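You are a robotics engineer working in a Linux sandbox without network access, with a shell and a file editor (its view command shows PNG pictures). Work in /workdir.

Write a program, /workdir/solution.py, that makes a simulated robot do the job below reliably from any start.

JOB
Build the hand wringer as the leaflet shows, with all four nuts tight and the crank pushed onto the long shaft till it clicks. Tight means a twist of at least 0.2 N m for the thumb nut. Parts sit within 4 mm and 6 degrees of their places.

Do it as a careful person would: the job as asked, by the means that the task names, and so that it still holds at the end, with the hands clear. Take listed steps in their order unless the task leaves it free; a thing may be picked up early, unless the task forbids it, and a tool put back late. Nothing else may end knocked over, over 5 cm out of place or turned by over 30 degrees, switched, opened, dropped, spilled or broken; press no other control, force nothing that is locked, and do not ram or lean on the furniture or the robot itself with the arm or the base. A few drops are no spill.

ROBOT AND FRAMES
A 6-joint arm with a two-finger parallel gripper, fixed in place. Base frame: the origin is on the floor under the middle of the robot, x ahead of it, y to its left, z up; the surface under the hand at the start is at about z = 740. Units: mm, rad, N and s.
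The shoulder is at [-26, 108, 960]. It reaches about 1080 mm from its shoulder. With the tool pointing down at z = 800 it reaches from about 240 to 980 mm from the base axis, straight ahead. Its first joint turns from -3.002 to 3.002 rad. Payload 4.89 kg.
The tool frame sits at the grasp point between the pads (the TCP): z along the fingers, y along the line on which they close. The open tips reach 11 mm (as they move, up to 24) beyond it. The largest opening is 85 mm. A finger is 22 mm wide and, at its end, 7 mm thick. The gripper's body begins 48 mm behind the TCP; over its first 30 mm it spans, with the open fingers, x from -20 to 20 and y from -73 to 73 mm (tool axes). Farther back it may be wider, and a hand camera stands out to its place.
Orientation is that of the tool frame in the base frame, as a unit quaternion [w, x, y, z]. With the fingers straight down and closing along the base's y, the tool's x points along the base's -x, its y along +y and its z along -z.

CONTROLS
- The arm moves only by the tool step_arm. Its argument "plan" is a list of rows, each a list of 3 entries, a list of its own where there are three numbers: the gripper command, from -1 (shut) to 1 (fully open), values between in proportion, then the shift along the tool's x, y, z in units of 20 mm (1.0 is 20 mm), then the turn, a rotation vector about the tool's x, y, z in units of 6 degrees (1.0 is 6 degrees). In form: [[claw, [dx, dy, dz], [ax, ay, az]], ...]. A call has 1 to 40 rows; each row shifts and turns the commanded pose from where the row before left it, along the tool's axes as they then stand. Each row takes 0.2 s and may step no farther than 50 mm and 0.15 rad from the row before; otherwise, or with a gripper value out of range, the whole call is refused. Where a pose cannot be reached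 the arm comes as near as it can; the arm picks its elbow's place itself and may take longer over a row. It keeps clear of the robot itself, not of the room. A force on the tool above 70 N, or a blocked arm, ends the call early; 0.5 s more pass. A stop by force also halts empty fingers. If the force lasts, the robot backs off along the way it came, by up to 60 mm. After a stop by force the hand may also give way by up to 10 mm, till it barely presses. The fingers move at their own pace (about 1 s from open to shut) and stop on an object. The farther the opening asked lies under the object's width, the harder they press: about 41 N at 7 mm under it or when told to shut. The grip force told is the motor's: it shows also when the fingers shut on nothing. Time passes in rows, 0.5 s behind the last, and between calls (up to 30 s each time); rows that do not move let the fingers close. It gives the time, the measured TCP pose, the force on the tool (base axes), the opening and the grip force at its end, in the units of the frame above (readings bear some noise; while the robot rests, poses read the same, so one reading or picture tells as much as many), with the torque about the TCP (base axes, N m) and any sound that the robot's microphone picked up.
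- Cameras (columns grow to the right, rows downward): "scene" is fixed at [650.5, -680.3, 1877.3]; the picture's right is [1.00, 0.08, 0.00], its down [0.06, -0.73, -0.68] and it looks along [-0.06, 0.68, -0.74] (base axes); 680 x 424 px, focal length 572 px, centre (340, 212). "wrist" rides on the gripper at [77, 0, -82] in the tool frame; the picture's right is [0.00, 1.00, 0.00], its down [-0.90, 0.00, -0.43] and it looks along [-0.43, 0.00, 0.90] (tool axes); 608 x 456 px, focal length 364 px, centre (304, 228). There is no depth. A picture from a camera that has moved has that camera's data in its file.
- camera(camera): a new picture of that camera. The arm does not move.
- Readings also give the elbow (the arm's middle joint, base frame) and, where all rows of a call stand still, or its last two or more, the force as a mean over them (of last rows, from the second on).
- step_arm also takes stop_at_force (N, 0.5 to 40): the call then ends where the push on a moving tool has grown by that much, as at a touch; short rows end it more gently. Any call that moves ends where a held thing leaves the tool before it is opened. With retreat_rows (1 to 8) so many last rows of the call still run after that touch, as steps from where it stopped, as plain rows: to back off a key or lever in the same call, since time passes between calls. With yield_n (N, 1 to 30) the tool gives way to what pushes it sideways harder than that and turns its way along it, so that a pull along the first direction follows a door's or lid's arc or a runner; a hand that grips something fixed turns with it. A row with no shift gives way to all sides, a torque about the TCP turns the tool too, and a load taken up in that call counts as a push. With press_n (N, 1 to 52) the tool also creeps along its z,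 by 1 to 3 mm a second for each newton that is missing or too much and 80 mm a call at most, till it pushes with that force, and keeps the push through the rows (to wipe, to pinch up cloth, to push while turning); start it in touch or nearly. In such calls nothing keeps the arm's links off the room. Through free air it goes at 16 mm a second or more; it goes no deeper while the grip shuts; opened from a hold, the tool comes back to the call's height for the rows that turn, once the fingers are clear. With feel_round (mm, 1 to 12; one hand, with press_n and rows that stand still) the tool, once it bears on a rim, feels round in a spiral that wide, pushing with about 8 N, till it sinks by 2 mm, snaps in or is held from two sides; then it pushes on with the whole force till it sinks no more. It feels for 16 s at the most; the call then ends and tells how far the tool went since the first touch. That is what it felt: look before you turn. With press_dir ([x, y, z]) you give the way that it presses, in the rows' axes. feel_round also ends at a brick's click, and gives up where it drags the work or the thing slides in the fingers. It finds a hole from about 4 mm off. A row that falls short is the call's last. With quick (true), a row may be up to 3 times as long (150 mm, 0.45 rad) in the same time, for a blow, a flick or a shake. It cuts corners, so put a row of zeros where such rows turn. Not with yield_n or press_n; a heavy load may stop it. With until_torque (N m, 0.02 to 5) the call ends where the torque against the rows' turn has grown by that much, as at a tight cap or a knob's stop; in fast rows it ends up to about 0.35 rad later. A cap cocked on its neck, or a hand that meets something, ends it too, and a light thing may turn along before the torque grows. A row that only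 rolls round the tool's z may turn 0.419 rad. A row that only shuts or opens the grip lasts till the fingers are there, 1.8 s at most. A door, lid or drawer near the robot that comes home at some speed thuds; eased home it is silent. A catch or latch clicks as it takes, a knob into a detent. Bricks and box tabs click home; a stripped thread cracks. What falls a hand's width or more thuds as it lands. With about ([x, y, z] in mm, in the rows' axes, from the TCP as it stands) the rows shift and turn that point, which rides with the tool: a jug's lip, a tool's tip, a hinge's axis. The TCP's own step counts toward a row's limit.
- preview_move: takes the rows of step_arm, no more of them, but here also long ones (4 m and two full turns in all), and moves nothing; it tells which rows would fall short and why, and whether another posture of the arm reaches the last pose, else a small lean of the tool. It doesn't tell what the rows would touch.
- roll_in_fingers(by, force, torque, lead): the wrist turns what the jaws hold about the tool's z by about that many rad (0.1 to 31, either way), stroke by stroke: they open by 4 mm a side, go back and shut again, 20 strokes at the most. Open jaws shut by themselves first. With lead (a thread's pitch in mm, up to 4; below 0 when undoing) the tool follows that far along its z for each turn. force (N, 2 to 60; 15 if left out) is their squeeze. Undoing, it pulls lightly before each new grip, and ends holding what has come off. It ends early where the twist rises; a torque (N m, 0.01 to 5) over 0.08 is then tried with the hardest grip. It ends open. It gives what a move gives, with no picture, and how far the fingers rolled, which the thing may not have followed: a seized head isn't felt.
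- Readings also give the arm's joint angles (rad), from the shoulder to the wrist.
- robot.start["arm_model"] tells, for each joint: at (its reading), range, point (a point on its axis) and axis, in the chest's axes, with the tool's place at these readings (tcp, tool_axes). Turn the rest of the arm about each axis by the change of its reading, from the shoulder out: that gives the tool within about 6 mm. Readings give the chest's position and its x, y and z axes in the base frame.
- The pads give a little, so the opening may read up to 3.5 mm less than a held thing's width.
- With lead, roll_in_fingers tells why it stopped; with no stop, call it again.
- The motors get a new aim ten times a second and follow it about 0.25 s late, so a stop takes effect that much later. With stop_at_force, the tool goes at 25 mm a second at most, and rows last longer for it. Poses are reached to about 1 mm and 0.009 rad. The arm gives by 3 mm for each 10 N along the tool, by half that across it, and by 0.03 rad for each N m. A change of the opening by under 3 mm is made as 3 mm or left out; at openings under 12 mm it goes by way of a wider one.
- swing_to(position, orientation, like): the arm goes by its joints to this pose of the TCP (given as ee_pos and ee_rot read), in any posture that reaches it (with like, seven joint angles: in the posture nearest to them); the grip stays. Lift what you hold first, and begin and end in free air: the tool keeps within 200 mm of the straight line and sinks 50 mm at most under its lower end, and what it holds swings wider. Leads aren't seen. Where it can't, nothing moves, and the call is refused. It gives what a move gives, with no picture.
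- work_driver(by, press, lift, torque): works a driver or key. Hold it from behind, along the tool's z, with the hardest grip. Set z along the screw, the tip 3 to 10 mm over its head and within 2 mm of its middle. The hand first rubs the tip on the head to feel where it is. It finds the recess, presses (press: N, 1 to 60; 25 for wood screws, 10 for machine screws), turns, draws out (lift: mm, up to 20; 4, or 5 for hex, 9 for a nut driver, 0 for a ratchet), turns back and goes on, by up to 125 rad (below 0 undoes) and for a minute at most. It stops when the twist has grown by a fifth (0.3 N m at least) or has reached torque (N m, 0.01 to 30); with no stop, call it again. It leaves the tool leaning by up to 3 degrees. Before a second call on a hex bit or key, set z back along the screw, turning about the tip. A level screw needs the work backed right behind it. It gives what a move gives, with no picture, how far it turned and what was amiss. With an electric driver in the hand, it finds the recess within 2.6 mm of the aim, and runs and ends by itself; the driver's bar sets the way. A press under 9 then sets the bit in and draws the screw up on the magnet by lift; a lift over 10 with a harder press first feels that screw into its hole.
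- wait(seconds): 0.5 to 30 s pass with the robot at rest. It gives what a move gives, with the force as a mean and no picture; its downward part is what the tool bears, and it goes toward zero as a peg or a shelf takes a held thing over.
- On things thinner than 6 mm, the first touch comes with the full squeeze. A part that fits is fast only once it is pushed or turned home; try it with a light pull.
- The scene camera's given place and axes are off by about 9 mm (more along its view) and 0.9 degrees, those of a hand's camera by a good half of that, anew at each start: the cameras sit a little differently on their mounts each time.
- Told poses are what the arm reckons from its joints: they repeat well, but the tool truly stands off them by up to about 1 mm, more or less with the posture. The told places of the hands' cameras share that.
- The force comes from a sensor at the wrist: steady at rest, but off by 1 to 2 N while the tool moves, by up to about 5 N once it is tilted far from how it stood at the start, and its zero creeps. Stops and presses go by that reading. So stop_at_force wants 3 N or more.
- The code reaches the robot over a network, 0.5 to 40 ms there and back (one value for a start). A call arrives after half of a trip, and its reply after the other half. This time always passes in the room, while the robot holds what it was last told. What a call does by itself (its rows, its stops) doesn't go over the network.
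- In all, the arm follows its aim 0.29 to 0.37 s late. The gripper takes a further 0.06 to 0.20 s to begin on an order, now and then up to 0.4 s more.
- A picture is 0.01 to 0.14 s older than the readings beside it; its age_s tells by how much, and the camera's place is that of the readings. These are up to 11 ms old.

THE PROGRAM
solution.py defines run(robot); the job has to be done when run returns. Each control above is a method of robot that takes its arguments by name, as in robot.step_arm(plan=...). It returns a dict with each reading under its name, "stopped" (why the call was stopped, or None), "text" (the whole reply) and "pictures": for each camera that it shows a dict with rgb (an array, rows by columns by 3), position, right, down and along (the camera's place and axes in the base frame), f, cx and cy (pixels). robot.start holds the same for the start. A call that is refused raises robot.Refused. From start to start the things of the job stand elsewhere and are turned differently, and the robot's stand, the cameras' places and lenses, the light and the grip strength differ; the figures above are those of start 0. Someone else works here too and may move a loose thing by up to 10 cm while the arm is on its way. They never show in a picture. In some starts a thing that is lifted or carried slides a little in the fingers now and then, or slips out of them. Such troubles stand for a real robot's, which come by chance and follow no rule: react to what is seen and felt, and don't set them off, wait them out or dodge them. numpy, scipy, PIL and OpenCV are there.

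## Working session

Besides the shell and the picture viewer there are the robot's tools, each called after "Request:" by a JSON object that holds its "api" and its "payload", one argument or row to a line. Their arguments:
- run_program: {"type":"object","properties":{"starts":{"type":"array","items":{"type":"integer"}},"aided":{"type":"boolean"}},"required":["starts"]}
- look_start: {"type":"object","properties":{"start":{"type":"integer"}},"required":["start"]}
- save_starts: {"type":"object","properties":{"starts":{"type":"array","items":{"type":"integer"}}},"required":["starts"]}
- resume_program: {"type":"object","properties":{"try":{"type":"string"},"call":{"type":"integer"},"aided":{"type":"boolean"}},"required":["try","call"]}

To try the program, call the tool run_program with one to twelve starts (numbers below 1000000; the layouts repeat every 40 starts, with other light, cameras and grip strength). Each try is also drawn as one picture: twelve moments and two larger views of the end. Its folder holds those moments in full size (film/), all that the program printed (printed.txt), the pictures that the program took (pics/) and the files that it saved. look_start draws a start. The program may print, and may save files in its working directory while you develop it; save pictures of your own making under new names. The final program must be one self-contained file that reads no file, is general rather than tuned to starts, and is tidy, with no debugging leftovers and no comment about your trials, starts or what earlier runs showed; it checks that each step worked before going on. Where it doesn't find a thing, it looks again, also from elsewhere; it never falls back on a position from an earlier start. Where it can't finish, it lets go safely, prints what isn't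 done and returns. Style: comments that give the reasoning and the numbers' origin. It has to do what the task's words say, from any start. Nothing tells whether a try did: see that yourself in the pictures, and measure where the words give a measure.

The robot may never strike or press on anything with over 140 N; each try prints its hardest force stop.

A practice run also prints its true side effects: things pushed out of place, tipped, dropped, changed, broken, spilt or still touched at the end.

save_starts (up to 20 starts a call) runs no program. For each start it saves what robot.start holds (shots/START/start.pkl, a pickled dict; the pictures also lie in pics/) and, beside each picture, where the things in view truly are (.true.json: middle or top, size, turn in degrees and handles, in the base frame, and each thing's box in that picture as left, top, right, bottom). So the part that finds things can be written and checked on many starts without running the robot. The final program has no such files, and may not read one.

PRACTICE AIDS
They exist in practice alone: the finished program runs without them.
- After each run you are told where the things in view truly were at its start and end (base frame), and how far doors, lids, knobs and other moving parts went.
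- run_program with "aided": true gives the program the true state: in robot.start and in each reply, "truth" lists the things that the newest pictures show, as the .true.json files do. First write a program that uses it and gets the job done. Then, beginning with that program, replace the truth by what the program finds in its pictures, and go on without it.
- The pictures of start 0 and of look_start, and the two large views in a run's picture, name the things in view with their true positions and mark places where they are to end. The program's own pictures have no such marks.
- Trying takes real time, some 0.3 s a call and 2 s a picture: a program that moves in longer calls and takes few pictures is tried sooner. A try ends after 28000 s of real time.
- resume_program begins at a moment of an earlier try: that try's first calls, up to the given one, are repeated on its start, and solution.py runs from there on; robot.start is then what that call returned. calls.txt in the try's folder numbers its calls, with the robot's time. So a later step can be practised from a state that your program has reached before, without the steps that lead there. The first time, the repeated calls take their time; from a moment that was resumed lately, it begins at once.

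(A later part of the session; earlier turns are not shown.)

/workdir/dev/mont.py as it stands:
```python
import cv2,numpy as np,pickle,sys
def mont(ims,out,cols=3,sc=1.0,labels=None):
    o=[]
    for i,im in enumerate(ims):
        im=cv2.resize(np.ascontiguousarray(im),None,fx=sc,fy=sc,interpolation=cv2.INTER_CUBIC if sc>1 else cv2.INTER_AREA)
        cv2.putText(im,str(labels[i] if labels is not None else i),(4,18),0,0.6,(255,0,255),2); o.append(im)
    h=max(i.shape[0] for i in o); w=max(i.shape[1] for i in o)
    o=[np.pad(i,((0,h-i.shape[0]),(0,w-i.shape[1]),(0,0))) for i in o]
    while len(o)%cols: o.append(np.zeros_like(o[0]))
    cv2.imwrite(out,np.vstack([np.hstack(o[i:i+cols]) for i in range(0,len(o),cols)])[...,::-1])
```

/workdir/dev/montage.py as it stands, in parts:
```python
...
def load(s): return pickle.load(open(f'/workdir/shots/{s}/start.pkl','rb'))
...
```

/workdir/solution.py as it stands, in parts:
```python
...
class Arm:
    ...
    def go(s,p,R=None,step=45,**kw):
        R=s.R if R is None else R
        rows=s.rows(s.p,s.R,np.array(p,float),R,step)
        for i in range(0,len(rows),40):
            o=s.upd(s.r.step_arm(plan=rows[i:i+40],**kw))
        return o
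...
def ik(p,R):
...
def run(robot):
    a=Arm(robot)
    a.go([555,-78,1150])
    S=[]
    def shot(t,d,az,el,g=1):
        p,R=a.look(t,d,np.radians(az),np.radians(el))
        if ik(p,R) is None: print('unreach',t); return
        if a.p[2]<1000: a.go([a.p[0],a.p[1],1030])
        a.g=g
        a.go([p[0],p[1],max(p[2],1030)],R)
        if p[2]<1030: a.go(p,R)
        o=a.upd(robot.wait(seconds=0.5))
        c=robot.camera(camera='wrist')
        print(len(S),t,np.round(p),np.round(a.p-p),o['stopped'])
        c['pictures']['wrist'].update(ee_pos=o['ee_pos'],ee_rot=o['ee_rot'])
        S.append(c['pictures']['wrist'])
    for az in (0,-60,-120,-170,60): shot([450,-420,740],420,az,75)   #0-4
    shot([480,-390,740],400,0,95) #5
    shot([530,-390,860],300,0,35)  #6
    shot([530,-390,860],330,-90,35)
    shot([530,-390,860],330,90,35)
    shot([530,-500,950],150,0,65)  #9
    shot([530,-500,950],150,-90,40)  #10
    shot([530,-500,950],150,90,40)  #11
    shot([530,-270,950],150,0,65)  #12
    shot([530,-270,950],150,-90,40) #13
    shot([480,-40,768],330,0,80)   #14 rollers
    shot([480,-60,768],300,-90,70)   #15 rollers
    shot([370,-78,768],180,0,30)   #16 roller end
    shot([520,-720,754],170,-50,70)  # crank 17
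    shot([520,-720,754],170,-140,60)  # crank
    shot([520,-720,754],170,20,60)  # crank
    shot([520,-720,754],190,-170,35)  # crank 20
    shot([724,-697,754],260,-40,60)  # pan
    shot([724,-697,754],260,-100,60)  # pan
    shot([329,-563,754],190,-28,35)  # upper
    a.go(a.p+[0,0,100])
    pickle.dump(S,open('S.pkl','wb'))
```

```bash
cd /workdir; cat >> dev/mont.py <<'E'
import glob,json
def loadpics(run,cam='wrist'):
    out=[]
    for f in sorted(glob.glob(f'/workdir/runs/{run}/pics/*{cam}.png')):
        j=json.load(open(f[:-4]+'.json')); j={k:(np.array(v) if isinstance(v,list) else v) for k,v in j.items()}
        j['rgb']=cv2.imread(f)[...,::-1].copy(); j['file']=f; out.append(j)
    return out
E
python3 - <<'E'
import sys; sys.path.insert(0,'/workdir/dev')
from mont import *
S=loadpics('007_start5')[1:]
print(len(S))
mont([S[i]['rgb'] for i in range(6,15)],f'/workdir/view/a.png',3,1.0,list(range(6,15)))
E
python3 - <<'E'
s=open('/workdir/solution.py').read()
i=s.index("    for az in (0,-60,-120"); j=s.index("    shot([520,-720,754],170,-50,70)")
s=s[:i]+"    a.go([450,-500,1050])\n"+s[j:]
s=s.replace("1030","930").replace("a.p[2]<1000","a.p[2]<900").replace("    a.go([555,-78,1150])\n","").replace("    shot([520,-720,754],170,-50,70)","    a.go([430,-680,1000])\n    shot([520,-720,754],170,-50,70)")
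s=s.replace("        if ik(p,R) is None:","        if ik(p,R) is None or ik([p[0],p[1],930],R) is None:").replace("    shot([329,-563,754],190,-28,35)  # upper\n","")
open('/workdir/solution.py','w').write(s)
E
tail -32 solution.py
```

```text
17
    while True:
        Rs=[R0]+[fk(qa+(qb-qa)*i/n)[1] for i in range(1,n)]+[R]
        rv=[Rot.from_matrix(Rs[i].T@Rs[i+1]).as_rotvec() for i in range(n)]
        if max(np.linalg.norm(r) for r in rv)<ast: break
        n+=1
    return [[g,list(Rs[i].T@(p-p0)/n/20),list(rv[i]/np.radians(6))] for i in range(n)]
Arm.rows=lambda s,p0,R0,p,R,step=45: path_rows(s.g,p0,R0,p,R,step)
def run(robot):
    a=Arm(robot)
    S=[]
    def shot(t,d,az,el,g=1):
        p,R=a.look(t,d,np.radians(az),np.radians(el))
        if ik(p,R) is None or ik([p[0],p[1],930],R) is None: print('unreach',t); return
        if a.p[2]<900: a.go([a.p[0],a.p[1],930])
        a.g=g
        a.go([p[0],p[1],max(p[2],930)],R)
        if p[2]<930: a.go(p,R)
        o=a.upd(robot.wait(seconds=0.5))
        c=robot.camera(camera='wrist')
        print(len(S),t,np.round(p),np.round(a.p-p),o['stopped'])
        c['pictures']['wrist'].update(ee_pos=o['ee_pos'],ee_rot=o['ee_rot'])
        S.append(c['pictures']['wrist'])
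    a.go([450,-500,1050])
    a.go([430,-680,1000])
    shot([520,-720,754],170,-50,70)  # crank 17
    shot([520,-720,754],170,-140,60)  # crank
    shot([520,-720,754],170,20,60)  # crank
    shot([520,-720,754],190,-170,35)  # crank 20
    shot([724,-697,754],260,-40,60)  # pan
    shot([724,-697,754],260,-100,60)  # pan
    a.go(a.p+[0,0,100])
    pickle.dump(S,open('S.pkl','wb'))
```

View /workdir/view/a.png

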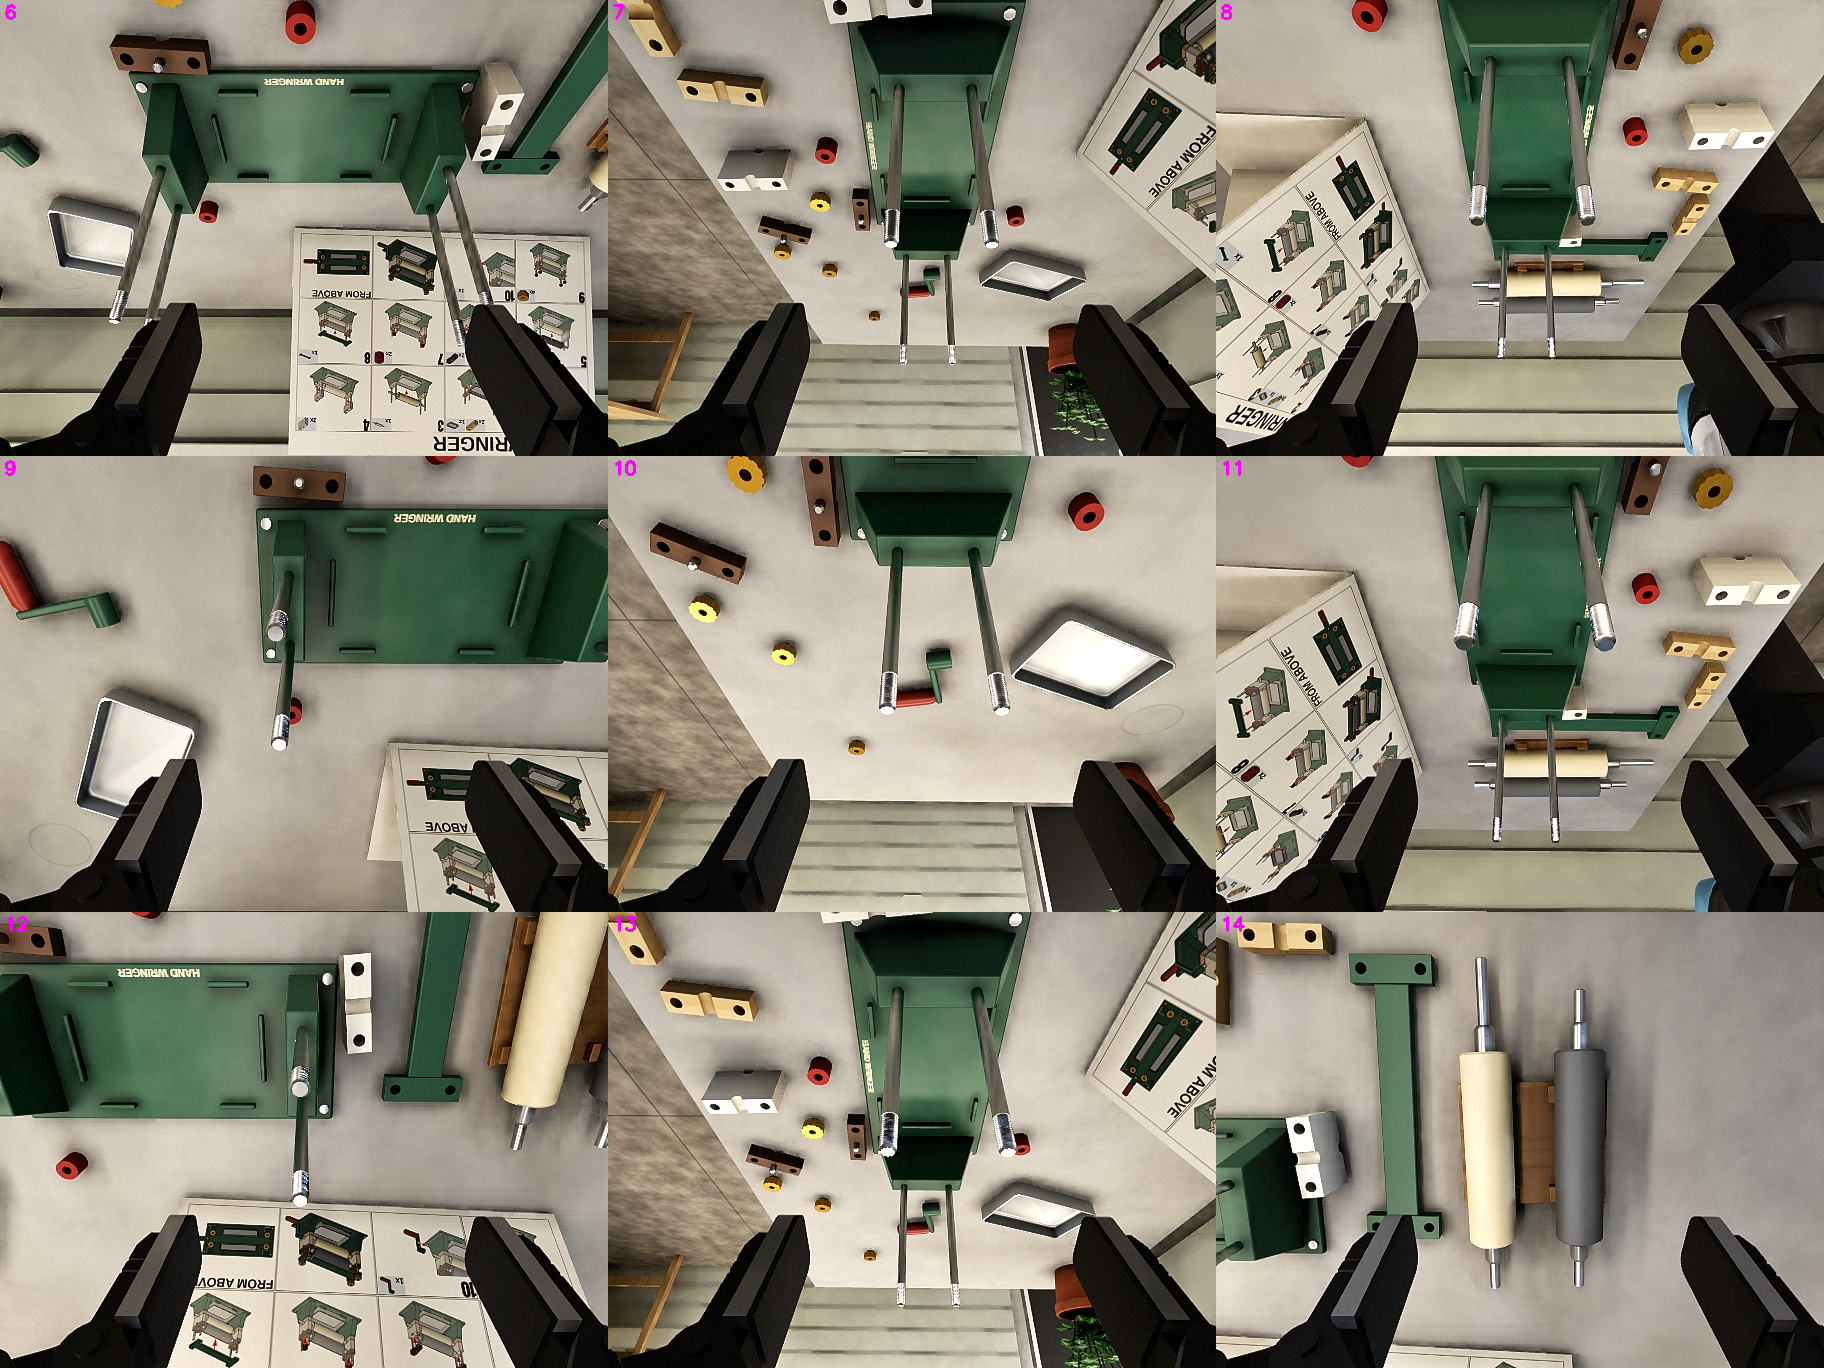

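Request:
{"api": "run_program", "payload": {
  "starts": [5]
}}

```text
start 5: the program crashed; ended at 29 s after 21 calls; force stops 0; side effects: none; picture: runs/008_start5/film.png
truly, at the start (base frame, mm): lower bearing block middle [342.0, -325.0, 749.0], turned -97.0 degrees; middle bearing block middle [495.0, -237.0, 762.0], turned -85.0 degrees; upper bearing block middle [329.0, -563.0, 754.0], turned -118.0 degrees; rubber buffer middle [657.0, -522.0, 750.0], turned 156.0 degrees; lower bearing block middle [308.0, -254.0, 749.0], turned 179.0 degrees; middle bearing block middle [343.0, -421.0, 762.0], turned 92.0 degrees; upper bearing block middle [448.0, -513.0, 754.0], turned -4.0 degrees; rubber buffer middle [422.0, -402.0, 750.0], turned -1.0 degrees; drive roller middle [477.0, -78.0, 768.0], turned -88.0 degrees; pressure roller middle [488.0, 3.0, 768.0], turned -88.0 degrees; top bar middle [453.0, -165.0, 746.0], turned -1.0 degrees; drip pan middle [724.0, -697.0, 753.0], turned -24.0 degrees; thumb nut middle [396.0, -494.0, 748.0], turned 146.0 degrees; thumb nut middle [307.0, -623.0, 748.0], turned 103.0 degrees; thumb nut middle [371.0, -688.0, 748.0], turned 94.0 degrees; thumb nut middle [429.0, -904.0, 748.0], turned -126.0 degrees
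truly, at the end (base frame, mm): lower bearing block middle [342.0, -325.0, 749.0], turned -97.0 degrees; middle bearing block middle [495.0, -237.0, 762.0], turned -85.0 degrees; upper bearing block middle [329.0, -563.0, 754.0], turned -118.0 degrees; rubber buffer middle [657.0, -522.0, 750.0], turned 156.0 degrees; lower bearing block middle [308.0, -254.0, 749.0], turned 179.0 degrees; middle bearing block middle [343.0, -421.0, 762.0], turned 92.0 degrees; upper bearing block middle [448.0, -513.0, 754.0], turned -4.0 degrees; rubber buffer middle [422.0, -402.0, 750.0], turned -1.0 degrees; drive roller middle [477.0, -78.0, 768.0], turned -88.0 degrees; pressure roller middle [488.0, 3.0, 768.0], turned -88.0 degrees; top bar middle [453.0, -165.0, 746.0], turned -1.0 degrees; drip pan middle [724.0, -697.0, 753.0], turned -24.0 degrees; thumb nut middle [396.0, -494.0, 748.0], turned 146.0 degrees; thumb nut middle [307.0, -623.0, 748.0], turned 103.0 degrees; thumb nut middle [371.0, -688.0, 748.0], turned 94.0 degrees; thumb nut middle [429.0, -904.0, 748.0], turned -126.0 degrees
0 [520, -720, 754] [ 527. -728.  825.] [-0. -0.  1.] None
1 [520, -720, 754] [ 521. -719.  825.] [-0.  1.  0.] None
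2 [520, -720, 754] [ 518. -721.  825.] [1. 1. 0.] None
unreach [520, -720, 754]
3 [724, -697, 754] [ 688. -667.  903.] [-0.  0. -0.] None
unreach [724, -697, 754]
Traceback (most recent call last):
  File "solution.py", line 93, in run
    a.go(a.p+[0,0,100])
    ~~~~^^^^^^^^^^^^^^^
  File "solution.py", line 29, in go
    rows=s.rows(s.p,s.R,np.array(p,float),R,step)
  File "solution.py", line 69, in <lambda>
    Arm.rows=lambda s,p0,R0,p,R,step=45: path_rows(s.g,p0,R0,p,R,step)
                                         ~~~~~~~~~^^^^^^^^^^^^^^^^^^^^
  File "solution.py", line 64, in path_rows
    Rs=[R0]+[fk(qa+(qb-qa)*i/n)[1] for i in range(1,n)]+[R]
                    ~~^~~
TypeError: unsupported operand type(s) for -: 'NoneType' and 'float'
```

```bash
cd /workdir; cat > dev/holes.py <<'E'
import numpy as np, cv2
from scipy.ndimage import map_coordinates
def find_holes(rgb):
    V=cv2.GaussianBlur(rgb.max(2).astype(np.float32),(0,0),0.7)
    out=[]
    for t in (22,30,40,55,75,100,130):
        n,lab,st,cen=cv2.connectedComponentsWithStats((V<t).astype(np.uint8))
        for i in range(1,n):
            x,y,w,h,a=st[i]
            if a<10 or a>1500 or x<3 or y<3 or x+w>V.shape[1]-3 or y+h>V.shape[0]-3: continue
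            if any(np.hypot(*(cen[i]-o[:2]))<o[2] for o in out): continue
            ys,xs=np.nonzero(lab[y:y+h,x:x+w]==i)
            C=np.cov(xs,ys)+np.eye(2)/12; ev,evec=np.linalg.eigh(C)
            if ev[0]<0.2*ev[1] or a/(4*np.pi*np.sqrt(ev[0]*ev[1]))<0.93: continue
            A=evec*2*np.sqrt(ev); c=cen[i].copy()
            th=np.linspace(0,2*np.pi,32,endpoint=False); D=(A@np.stack([np.cos(th),np.sin(th)])).T
            r=np.linalg.norm(D,axis=1); U=D/r[:,None]
            s=np.arange(-2,0.8*r.max()+3,0.25)
            P=c+U[:,None]*(r[:,None]+s)[...,None]
            I=map_coordinates(V,[P[...,1],P[...,0]],order=1,mode='nearest')
            G=I[:,4:]-I[:,:-4]; G=G*(s[2:-2][None]<0.6*r[:,None]+2)
            k=G.argmax(1); 
            if np.percentile(G.max(1),15)<6: continue
            w_=np.clip(G-0.6*G.max(1,keepdims=True),0,None)*(abs(np.arange(G.shape[1])-k[:,None])<=6)
            sk=(w_*s[2:-2]).sum(1)/(w_.sum(1)+1e-9)
            Q=(c+U*(r+sk)[:,None]).astype(np.float32)
            (cx,cy),(d1,d2),ang=cv2.fitEllipse(Q)
            ca,sa=np.cos(np.radians(ang)),np.sin(np.radians(ang)); d=Q-[cx,cy]
            e=(np.hypot((d@[ca,sa])/(d1/2),(d@[-sa,ca])/(d2/2))-1)*np.sqrt(d1*d2)/2
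            if not np.sqrt(np.mean(e**2))<0.25+0.01*d2: continue
            out.append(np.array([cx,cy,max(d1,d2)/2,min(d1,d2)/2,np.sqrt(np.mean(e**2))]))
    return np.array(out).reshape(-1,5)
E
cat > dev/ba0.py <<'E'
import sys; sys.path.insert(0,'/workdir/dev')
from mont import *; from base import *; from holes import *
from scipy.optimize import least_squares
S=loadpics('007_start5')[1:]+loadpics('008_start5')[1:]+loadpics('005_start5')[1:]
T=json.load(open('/workdir/shots/5/pics/000_scene.true.json'))['things']
H=[];names=[]
for t in T:
    c=np.array(t['centre']); a=np.radians(t['yaw']); ex=np.array([np.cos(a),np.sin(a),0]); ey=np.array([-ex[1],ex[0],0]); n=t['name']
    top={'lower bearing block':758,'middle bearing block':784,'upper bearing block':758,'rubber buffer':760,'thumb nut':756,'top bar':752}.get(n)
    if top is None: continue
    c[2]=top
    L=[c+24*ey,c-24*ey] if 'block' in n else [c+i*120*ex+j*24*ey for i in (-1,1) for j in (-1,1)] if n=='top bar' else [c]
    H+=L; names+=[n]*len(L)
H=np.array(H)
def cam(p,x):
    R=np.stack([p['right'],p['down'],p['along']],1); u,_,vt=np.linalg.svd(R); R=u@vt
    return p['position']+R@x[:3],R@Rot.from_rotvec(x[3:6]).as_matrix()
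def proj(p,x,P):
    o,R=cam(p,x); q=(P-o)@R; n=q[:,:2]/q[:,2:]; r2=(n**2).sum(1,keepdims=True)
    return n*(1+x[7]*r2)*p['f']*(1+x[6])+[p['cx']-.5,p['cy']-.5],q[:,2]
D=[find_holes(p['rgb']) for p in S]
x=np.zeros(8); x[0]=-9; P=H.copy()
for gate in (12,8,5,3,2):
    obs=[]
    for i,p in enumerate(S):
        if not len(D[i]): continue
        uv,z=proj(p,x,P)
        for j in range(len(H)):
            d=np.linalg.norm(D[i][:,:2]-uv[j],axis=1)*z[j]/364; k=d.argmin()
            if z[j]>0 and d[k]<gate and 3<D[i][k,2]*z[j]/364<6.5: obs.append((i,j,*D[i][k,:3]))
    obs=np.array(obs); I=obs[:,0].astype(int); J=obs[:,1].astype(int)
    def res(v):
        x=v[:8]; P=v[8:].reshape(-1,3); r=[]
        for i in np.unique(I):
            m=I==i; uv,z=proj(S[i],x,P[J[m]]); r.append(((uv-obs[m,2:4])*z[:,None]/364).ravel())
        return np.concatenate(r+[(P-H).ravel()*(0.01 if gate<6 else 1)])
    o=least_squares(res,np.r_[x,P.ravel()],loss='soft_l1',f_scale=0.5,x_scale='jac'); x=o.x[:8]; P=o.x[8:].reshape(-1,3)
    print(gate,len(obs),np.round(x,4),np.sqrt(np.mean(o.fun[:2*len(obs)]**2)))
r=o.fun[:2*len(obs)].reshape(-1,2)
for i in np.unique(I): print(i,(I==i).sum(),np.round(r[I==i].mean(0),2),np.round(r[I==i].std(0),2),end=' | ')
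print()
for j in range(len(H)):
    m=J==j; rad=[obs[k,4]*proj(S[I[k]],x,P[j:j+1])[1][0]/364 for k in np.nonzero(m)[0]]
    print(names[j],m.sum(),np.round(P[j],1),np.round(P[j]-H[j],1),np.round(np.min(rad),2) if rad else '', np.round(np.linalg.norm(P[j]-P[j-1]),2))
pickle.dump((x,S),open('/workdir/dev/ba0.pkl','wb'))
E
python3 dev/ba0.py
```

```text
12 334 [-9.1581e+00 -2.6887e+00  2.4465e+00 -1.4200e-02 -6.8000e-03 -3.3000e-03
 -1.1000e-03 -0.0000e+00] 0.19493268051162896
8 335 [-9.1580e+00 -2.6882e+00  2.4464e+00 -1.4200e-02 -6.8000e-03 -3.3000e-03
 -1.1000e-03 -0.0000e+00] 0.19463805315190863
5 335 [-9.2000e+00 -2.8751e+00  2.5246e+00 -1.4500e-02 -6.7000e-03 -3.3000e-03
 -9.0000e-04 -3.0000e-04] 0.18796967857587812
3 335 [-9.2000e+00 -2.8751e+00  2.5246e+00 -1.4500e-02 -6.7000e-03 -3.3000e-03
 -9.0000e-04 -3.0000e-04] 0.18796967857587812
2 335 [-9.2000e+00 -2.8751e+00  2.5246e+00 -1.4500e-02 -6.7000e-03 -3.3000e-03
 -9.0000e-04 -3.0000e-04] 0.18796967857587812
0 19 [0.1  0.22] [0.09 0.06] | 1 17 [0.21 0.12] [0.08 0.09] | 2 17 [ 0.02 -0.09] [0.08 0.09] | 3 18 [0.05 0.2 ] [0.17 0.13] | 4 14 [ 0.05 -0.09] [0.15 0.09] | 5 19 [ 0.04 -0.19] [0.07 0.07] | 6 7 [-0.29 -0.06] [0.1  0.06] | 7 8 [ 0.06 -0.33] [0.15 0.19] | 8 7 [-0.02 -0.01] [0.15 0.07] | 9 2 [ 0.07 -0.3 ] [0.01 0.07] | 10 7 [0.03 0.04] [0.08 0.09] | 11 7 [0.04 0.15] [0.06 0.05] | 12 6 [-0.11  0.01] [0.05 0.06] | 13 7 [-0.3 -0.3] [0.15 0.1 ] | 14 8 [ 0.21 -0.15] [0.34 0.16] | 15 5 [ 0.   -0.21] [0.18 0.18] | 16 3 [-0.48 -0.1 ] [0.11 0.06] | 21 21 [-0.01  0.01] [0.09 0.08] | 22 9 [-0.27  0.1 ] [0.13 0.06] | 23 12 [-0.   -0.11] [0.12 0.22] | 24 13 [-0.    0.06] [0.06 0.08] | 25 13 [-0.06  0.04] [0.08 0.11] | 26 14 [-0.2  0.3] [0.08 0.07] | 27 12 [ 0.11 -0.25] [0.08 0.08] | 28 13 [ 0.02 -0.02] [0.12 0.12] | 29 5 [-0.01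 -0.28] [0.06 0.14] | 30 2 [0.21 0.01] [0.01 0.01] | 31 11 [-0.01 -0.1 ] [0.11 0.12] | 32 5 [-0.17  0.19] [0.09 0.1 ] | 33 7 [-0.35  0.04] [0.13 0.11] | 34 7 [-0.16  0.01] [0.14 0.05] | 35 3 [-0.02 -0.08] [0.08 0.03] | 36 6 [0.24 0.09] [0.05 0.05] | 39 1 [-0.23 -0.01] [0. 0.] | 40 2 [0.21 0.27] [0.04 0.29] | 41 8 [0.18 0.12] [0.1  0.09] | 
lower bearing block 20 [ 367.5 -329.7  757.4] [ 1.7 -1.8 -0.6] 4.56 578.05
lower bearing block 18 [ 316.  -322.9  757.6] [-2.2 -0.9 -0.4] 4.36 51.95
middle bearing block 19 [ 520.5 -235.3  783.6] [ 1.6 -0.4 -0.4] 3.86 224.01
middle bearing block 21 [ 468.8 -240.   783.5] [-2.3 -0.9 -0.5] 4.41 51.94
upper bearing block 17 [ 351.5 -575.9  757.7] [ 1.3 -1.6 -0.3] 4.8 356.76
upper bearing block 16 [ 305.7 -551.4  757.8] [-2.1  0.4 -0.2] 4.78 51.95
rubber buffer 13 [ 656.4 -523.4  759.6] [-0.6 -1.4 -0.4] 4.28 351.87
lower bearing block 14 [ 307.4 -280.7  757.6] [-0.1 -2.7 -0.4] 4.52 425.07
lower bearing block 9 [ 308.6 -228.6  757.4] [ 0.2  1.4 -0.6] 4.69 52.04
middle bearing block 18 [ 316.2 -422.6  783.9] [-2.8 -0.7 -0.1] 4.48 195.88
middle bearing block 18 [ 368.2 -421.   783.9] [ 1.2 -0.8 -0.1] 4.42 52.0
upper bearing block 25 [ 449.1 -488.3  757.6] [-0.5  0.7 -0.4] 4.71 108.54
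upper bearing block 19 [ 445.7 -540.2  757.5] [-0.6 -3.3 -0.5] 4.76 51.98
rubber buffer 22 [ 421.7 -403.4  759.6] [-0.3 -1.4 -0.4] 4.28 138.92
top bar 9 [ 332.2 -190.8  751.4] [-0.4 -3.9 -0.6] 4.69 230.81
top bar 9 [ 332.8 -138.8  751.2] [-0.6  0.1 -0.8] 4.78 52.0
top bar 15 [ 572.  -193.7  751.3] [-0.6 -2.6 -0.7] 4.5 245.4
top bar 14 [ 572.7 -141.5  751.2] [-0.7  1.6 -0.8] 4.77 52.17
thumb nut 20 [ 395.4 -494.8  755.7] [-0.6 -0.8 -0.3] 3.92 395.3
thumb nut 9 [ 306.7 -623.5  756.1] [-0.3 -0.5  0.1] 3.86 156.31
thumb nut 7 [ 370.1 -688.3  755.9] [-0.9 -0.3 -0.1] 3.88 90.6
thumb nut 3 [ 428.3 -904.6  755.8] [-0.7 -0.6 -0.2] 3.98 224.0
```

```bash
cd /workdir; cat > dev/tri.py <<'E'
import sys; sys.path.insert(0,'/workdir/dev')
from mont import *; from base import *
X,S=pickle.load(open('/workdir/dev/ba0.pkl','rb'))
def cam(p,x=X):
    R=np.stack([p['right'],p['down'],p['along']],1); u,_,vt=np.linalg.svd(R); R=u@vt
    return p['position']+R@x[:3],R@Rot.from_rotvec(x[3:6]).as_matrix()
def proj(p,P):
    o,R=cam(p); q=(np.atleast_2d(P)-o)@R; return q[:,:2]/q[:,2:]*364+[303.5,227.5]
def rayc(i,u,v):
    o,R=cam(S[i]); d=R@[(u-303.5)/364,(v-227.5)/364,1]; return o,d/np.linalg.norm(d)
def tri(*obs):
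    A=0;b=0
    for i,u,v in obs:
        o,d=rayc(i,u,v); M=np.eye(3)-np.outer(d,d); A=A+M; b=b+M@o
    P=np.linalg.solve(A,b); return np.round(P,1),[round(float(np.linalg.norm(proj(S[i],P)[0]-[u,v])),1) for i,u,v in obs]
def atz(i,u,v,z):
    o,d=rayc(i,u,v); return np.round(o+d*(z-o[2])/d[2],1)
def ortho(i,c,ex,ey,w,h,sc):
    xs,ys=np.meshgrid(np.arange(-w/2,w/2,1/sc),np.arange(-h/2,h/2,1/sc))
    P=np.array(c)+xs[...,None]*np.array(ex)+ys[...,None]*np.array(ey)
    uv=proj(S[i],P.reshape(-1,3)).reshape(*xs.shape,2).astype(np.float32)
    im=cv2.remap(S[i]['rgb'],uv[...,0],uv[...,1],cv2.INTER_CUBIC)
    im=(255*(im/255.)**0.7).astype(np.uint8)
    for k in range(-200,201,10):
        a=int((k+w/2)*sc); b=int((k+h/2)*sc); L=12 if k%50==0 else 6
        cv2.line(im,(a,0),(a,L),(255,0,0)); cv2.line(im,(0,b),(L,b),(255,0,0))
    return im
E
python3 - <<'E'
import sys; sys.path.insert(0,'/workdir/dev')
from tri import *
print(tri((9,275,176),(10,279,252),(11,389,188)))
print(tri((9,279,287),(10,394,254),(11,247,186)))
print(tri((12,301,176),(13,279,238),(7,283,242)))
print(tri((12,301,287),(13,398,240),(7,383,243)))
print('screw',tri((9,266,67),(6,141,88)),tri((12,326,74),(6,467,88)),tri((12,324,197),(7,401,14)),atz(9,271,197,749))
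for i,(u,v) in [(6,(158,168)),(6,(450,168))]: pass
print('studfoot',tri((10,287,93),(9,289,115),(6,161,170)))
E
```

```text
(array([ 508.6, -520.7,  946.2]), [0.7, 0.8, 1.1])
(array([ 560.6, -521. ,  946.2]), [0.6, 0.5, 0.8])
(array([ 508.6, -280.3,  946.7]), [0.3, 0.4, 0.3])
(array([ 560. , -280.4,  947. ]), [0.4, 0.9, 0.7])
screw (array([ 476.5, -541.5,  750.9]), [0.2, 0.2]) (array([ 481.5, -259. ,  745.7]), [2.5, 2.6]) (array([ 592.1, -259.9,  751.8]), [0.1, 0.1]) [ 592.7 -541.9  749. ]
studfoot (array([ 506.5, -519.1,  817.3]), [2.2, 2.8, 1.5])
```

```bash
cd /workdir; python3 - <<'E'
import sys; sys.path.insert(0,'/workdir/dev')
from tri import *
c=np.array([534.5,-400.6,0])
a=ortho(21,c+[0,0,748],[0,1,0],[1,0,0],330,170,3)
b=ortho(5,c+[0,0,748],[0,1,0],[1,0,0],330,170,3)
d=ortho(10,c+[0,-110,850],[1,0,0],[0,0,-1],160,240,3)
e=ortho(6,c+[-26,0,850],[0,1,0],[0,0,-1],330,240,3)
mont([a,b,d,e],'/workdir/view/a.png',2)
E
```

```text
(no output)
```

View /workdir/view/a.png

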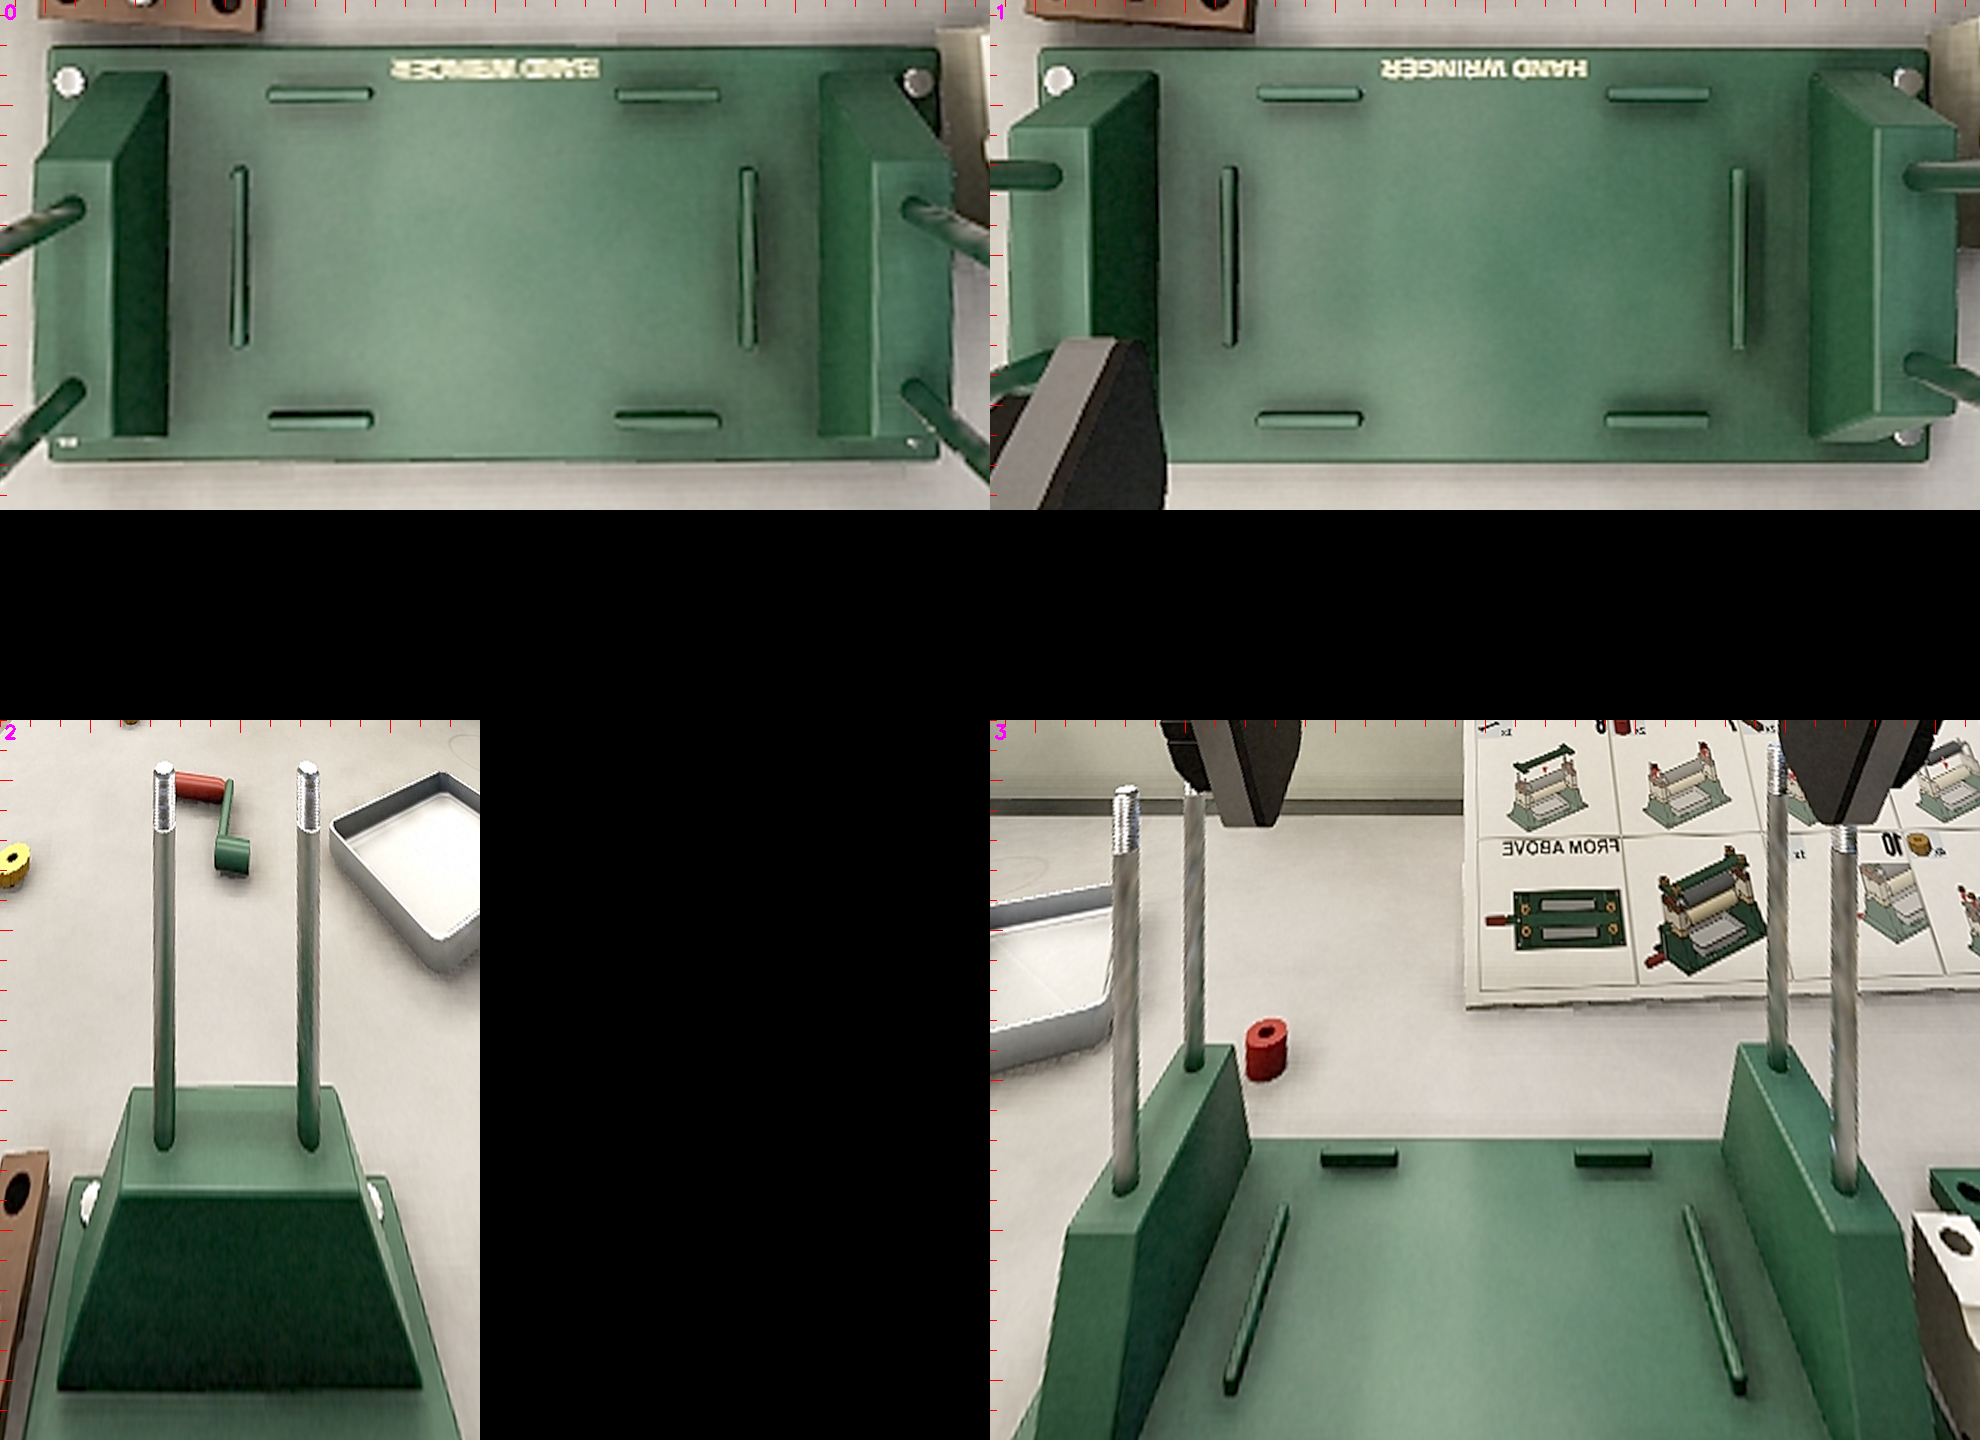

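```bash
cd /workdir; python3 - <<'E'
import sys; sys.path.insert(0,'/workdir/dev')
from tri import *
def ax(d): a=np.radians(d); return np.array([np.cos(a),np.sin(a),0]),np.array([-np.sin(a),np.cos(a),0])
ex,ey=ax(2)
a=ortho(14,[487,-79,768],ex,ey,330,70,3)
b=ortho(15,[487,2,768],ex,ey,330,70,3)
c=ortho(29,[372,2,768],ex,ey,110,70,9)
d=ortho(29,[372,-82,768],ex,ey,110,70,9)
ex,ey=ax(-0.7)
e=ortho(31,[452.4,-166.2,751.5],ex,ey,330,90,3)
im=np.vstack([a,b,e,c[130:500],d[130:500]])
ex,ey=ax(0)
f=ortho(17,[520,-720,753],[1,0,0],[0,1,0],150,150,5)
g=ortho(19,[520,-720,753],[1,0,0],[0,1,0],150,150,5)
mont([im,np.vstack([f,g])],'/workdir/view/a.png',2)
E
```

```text
(no output)
```

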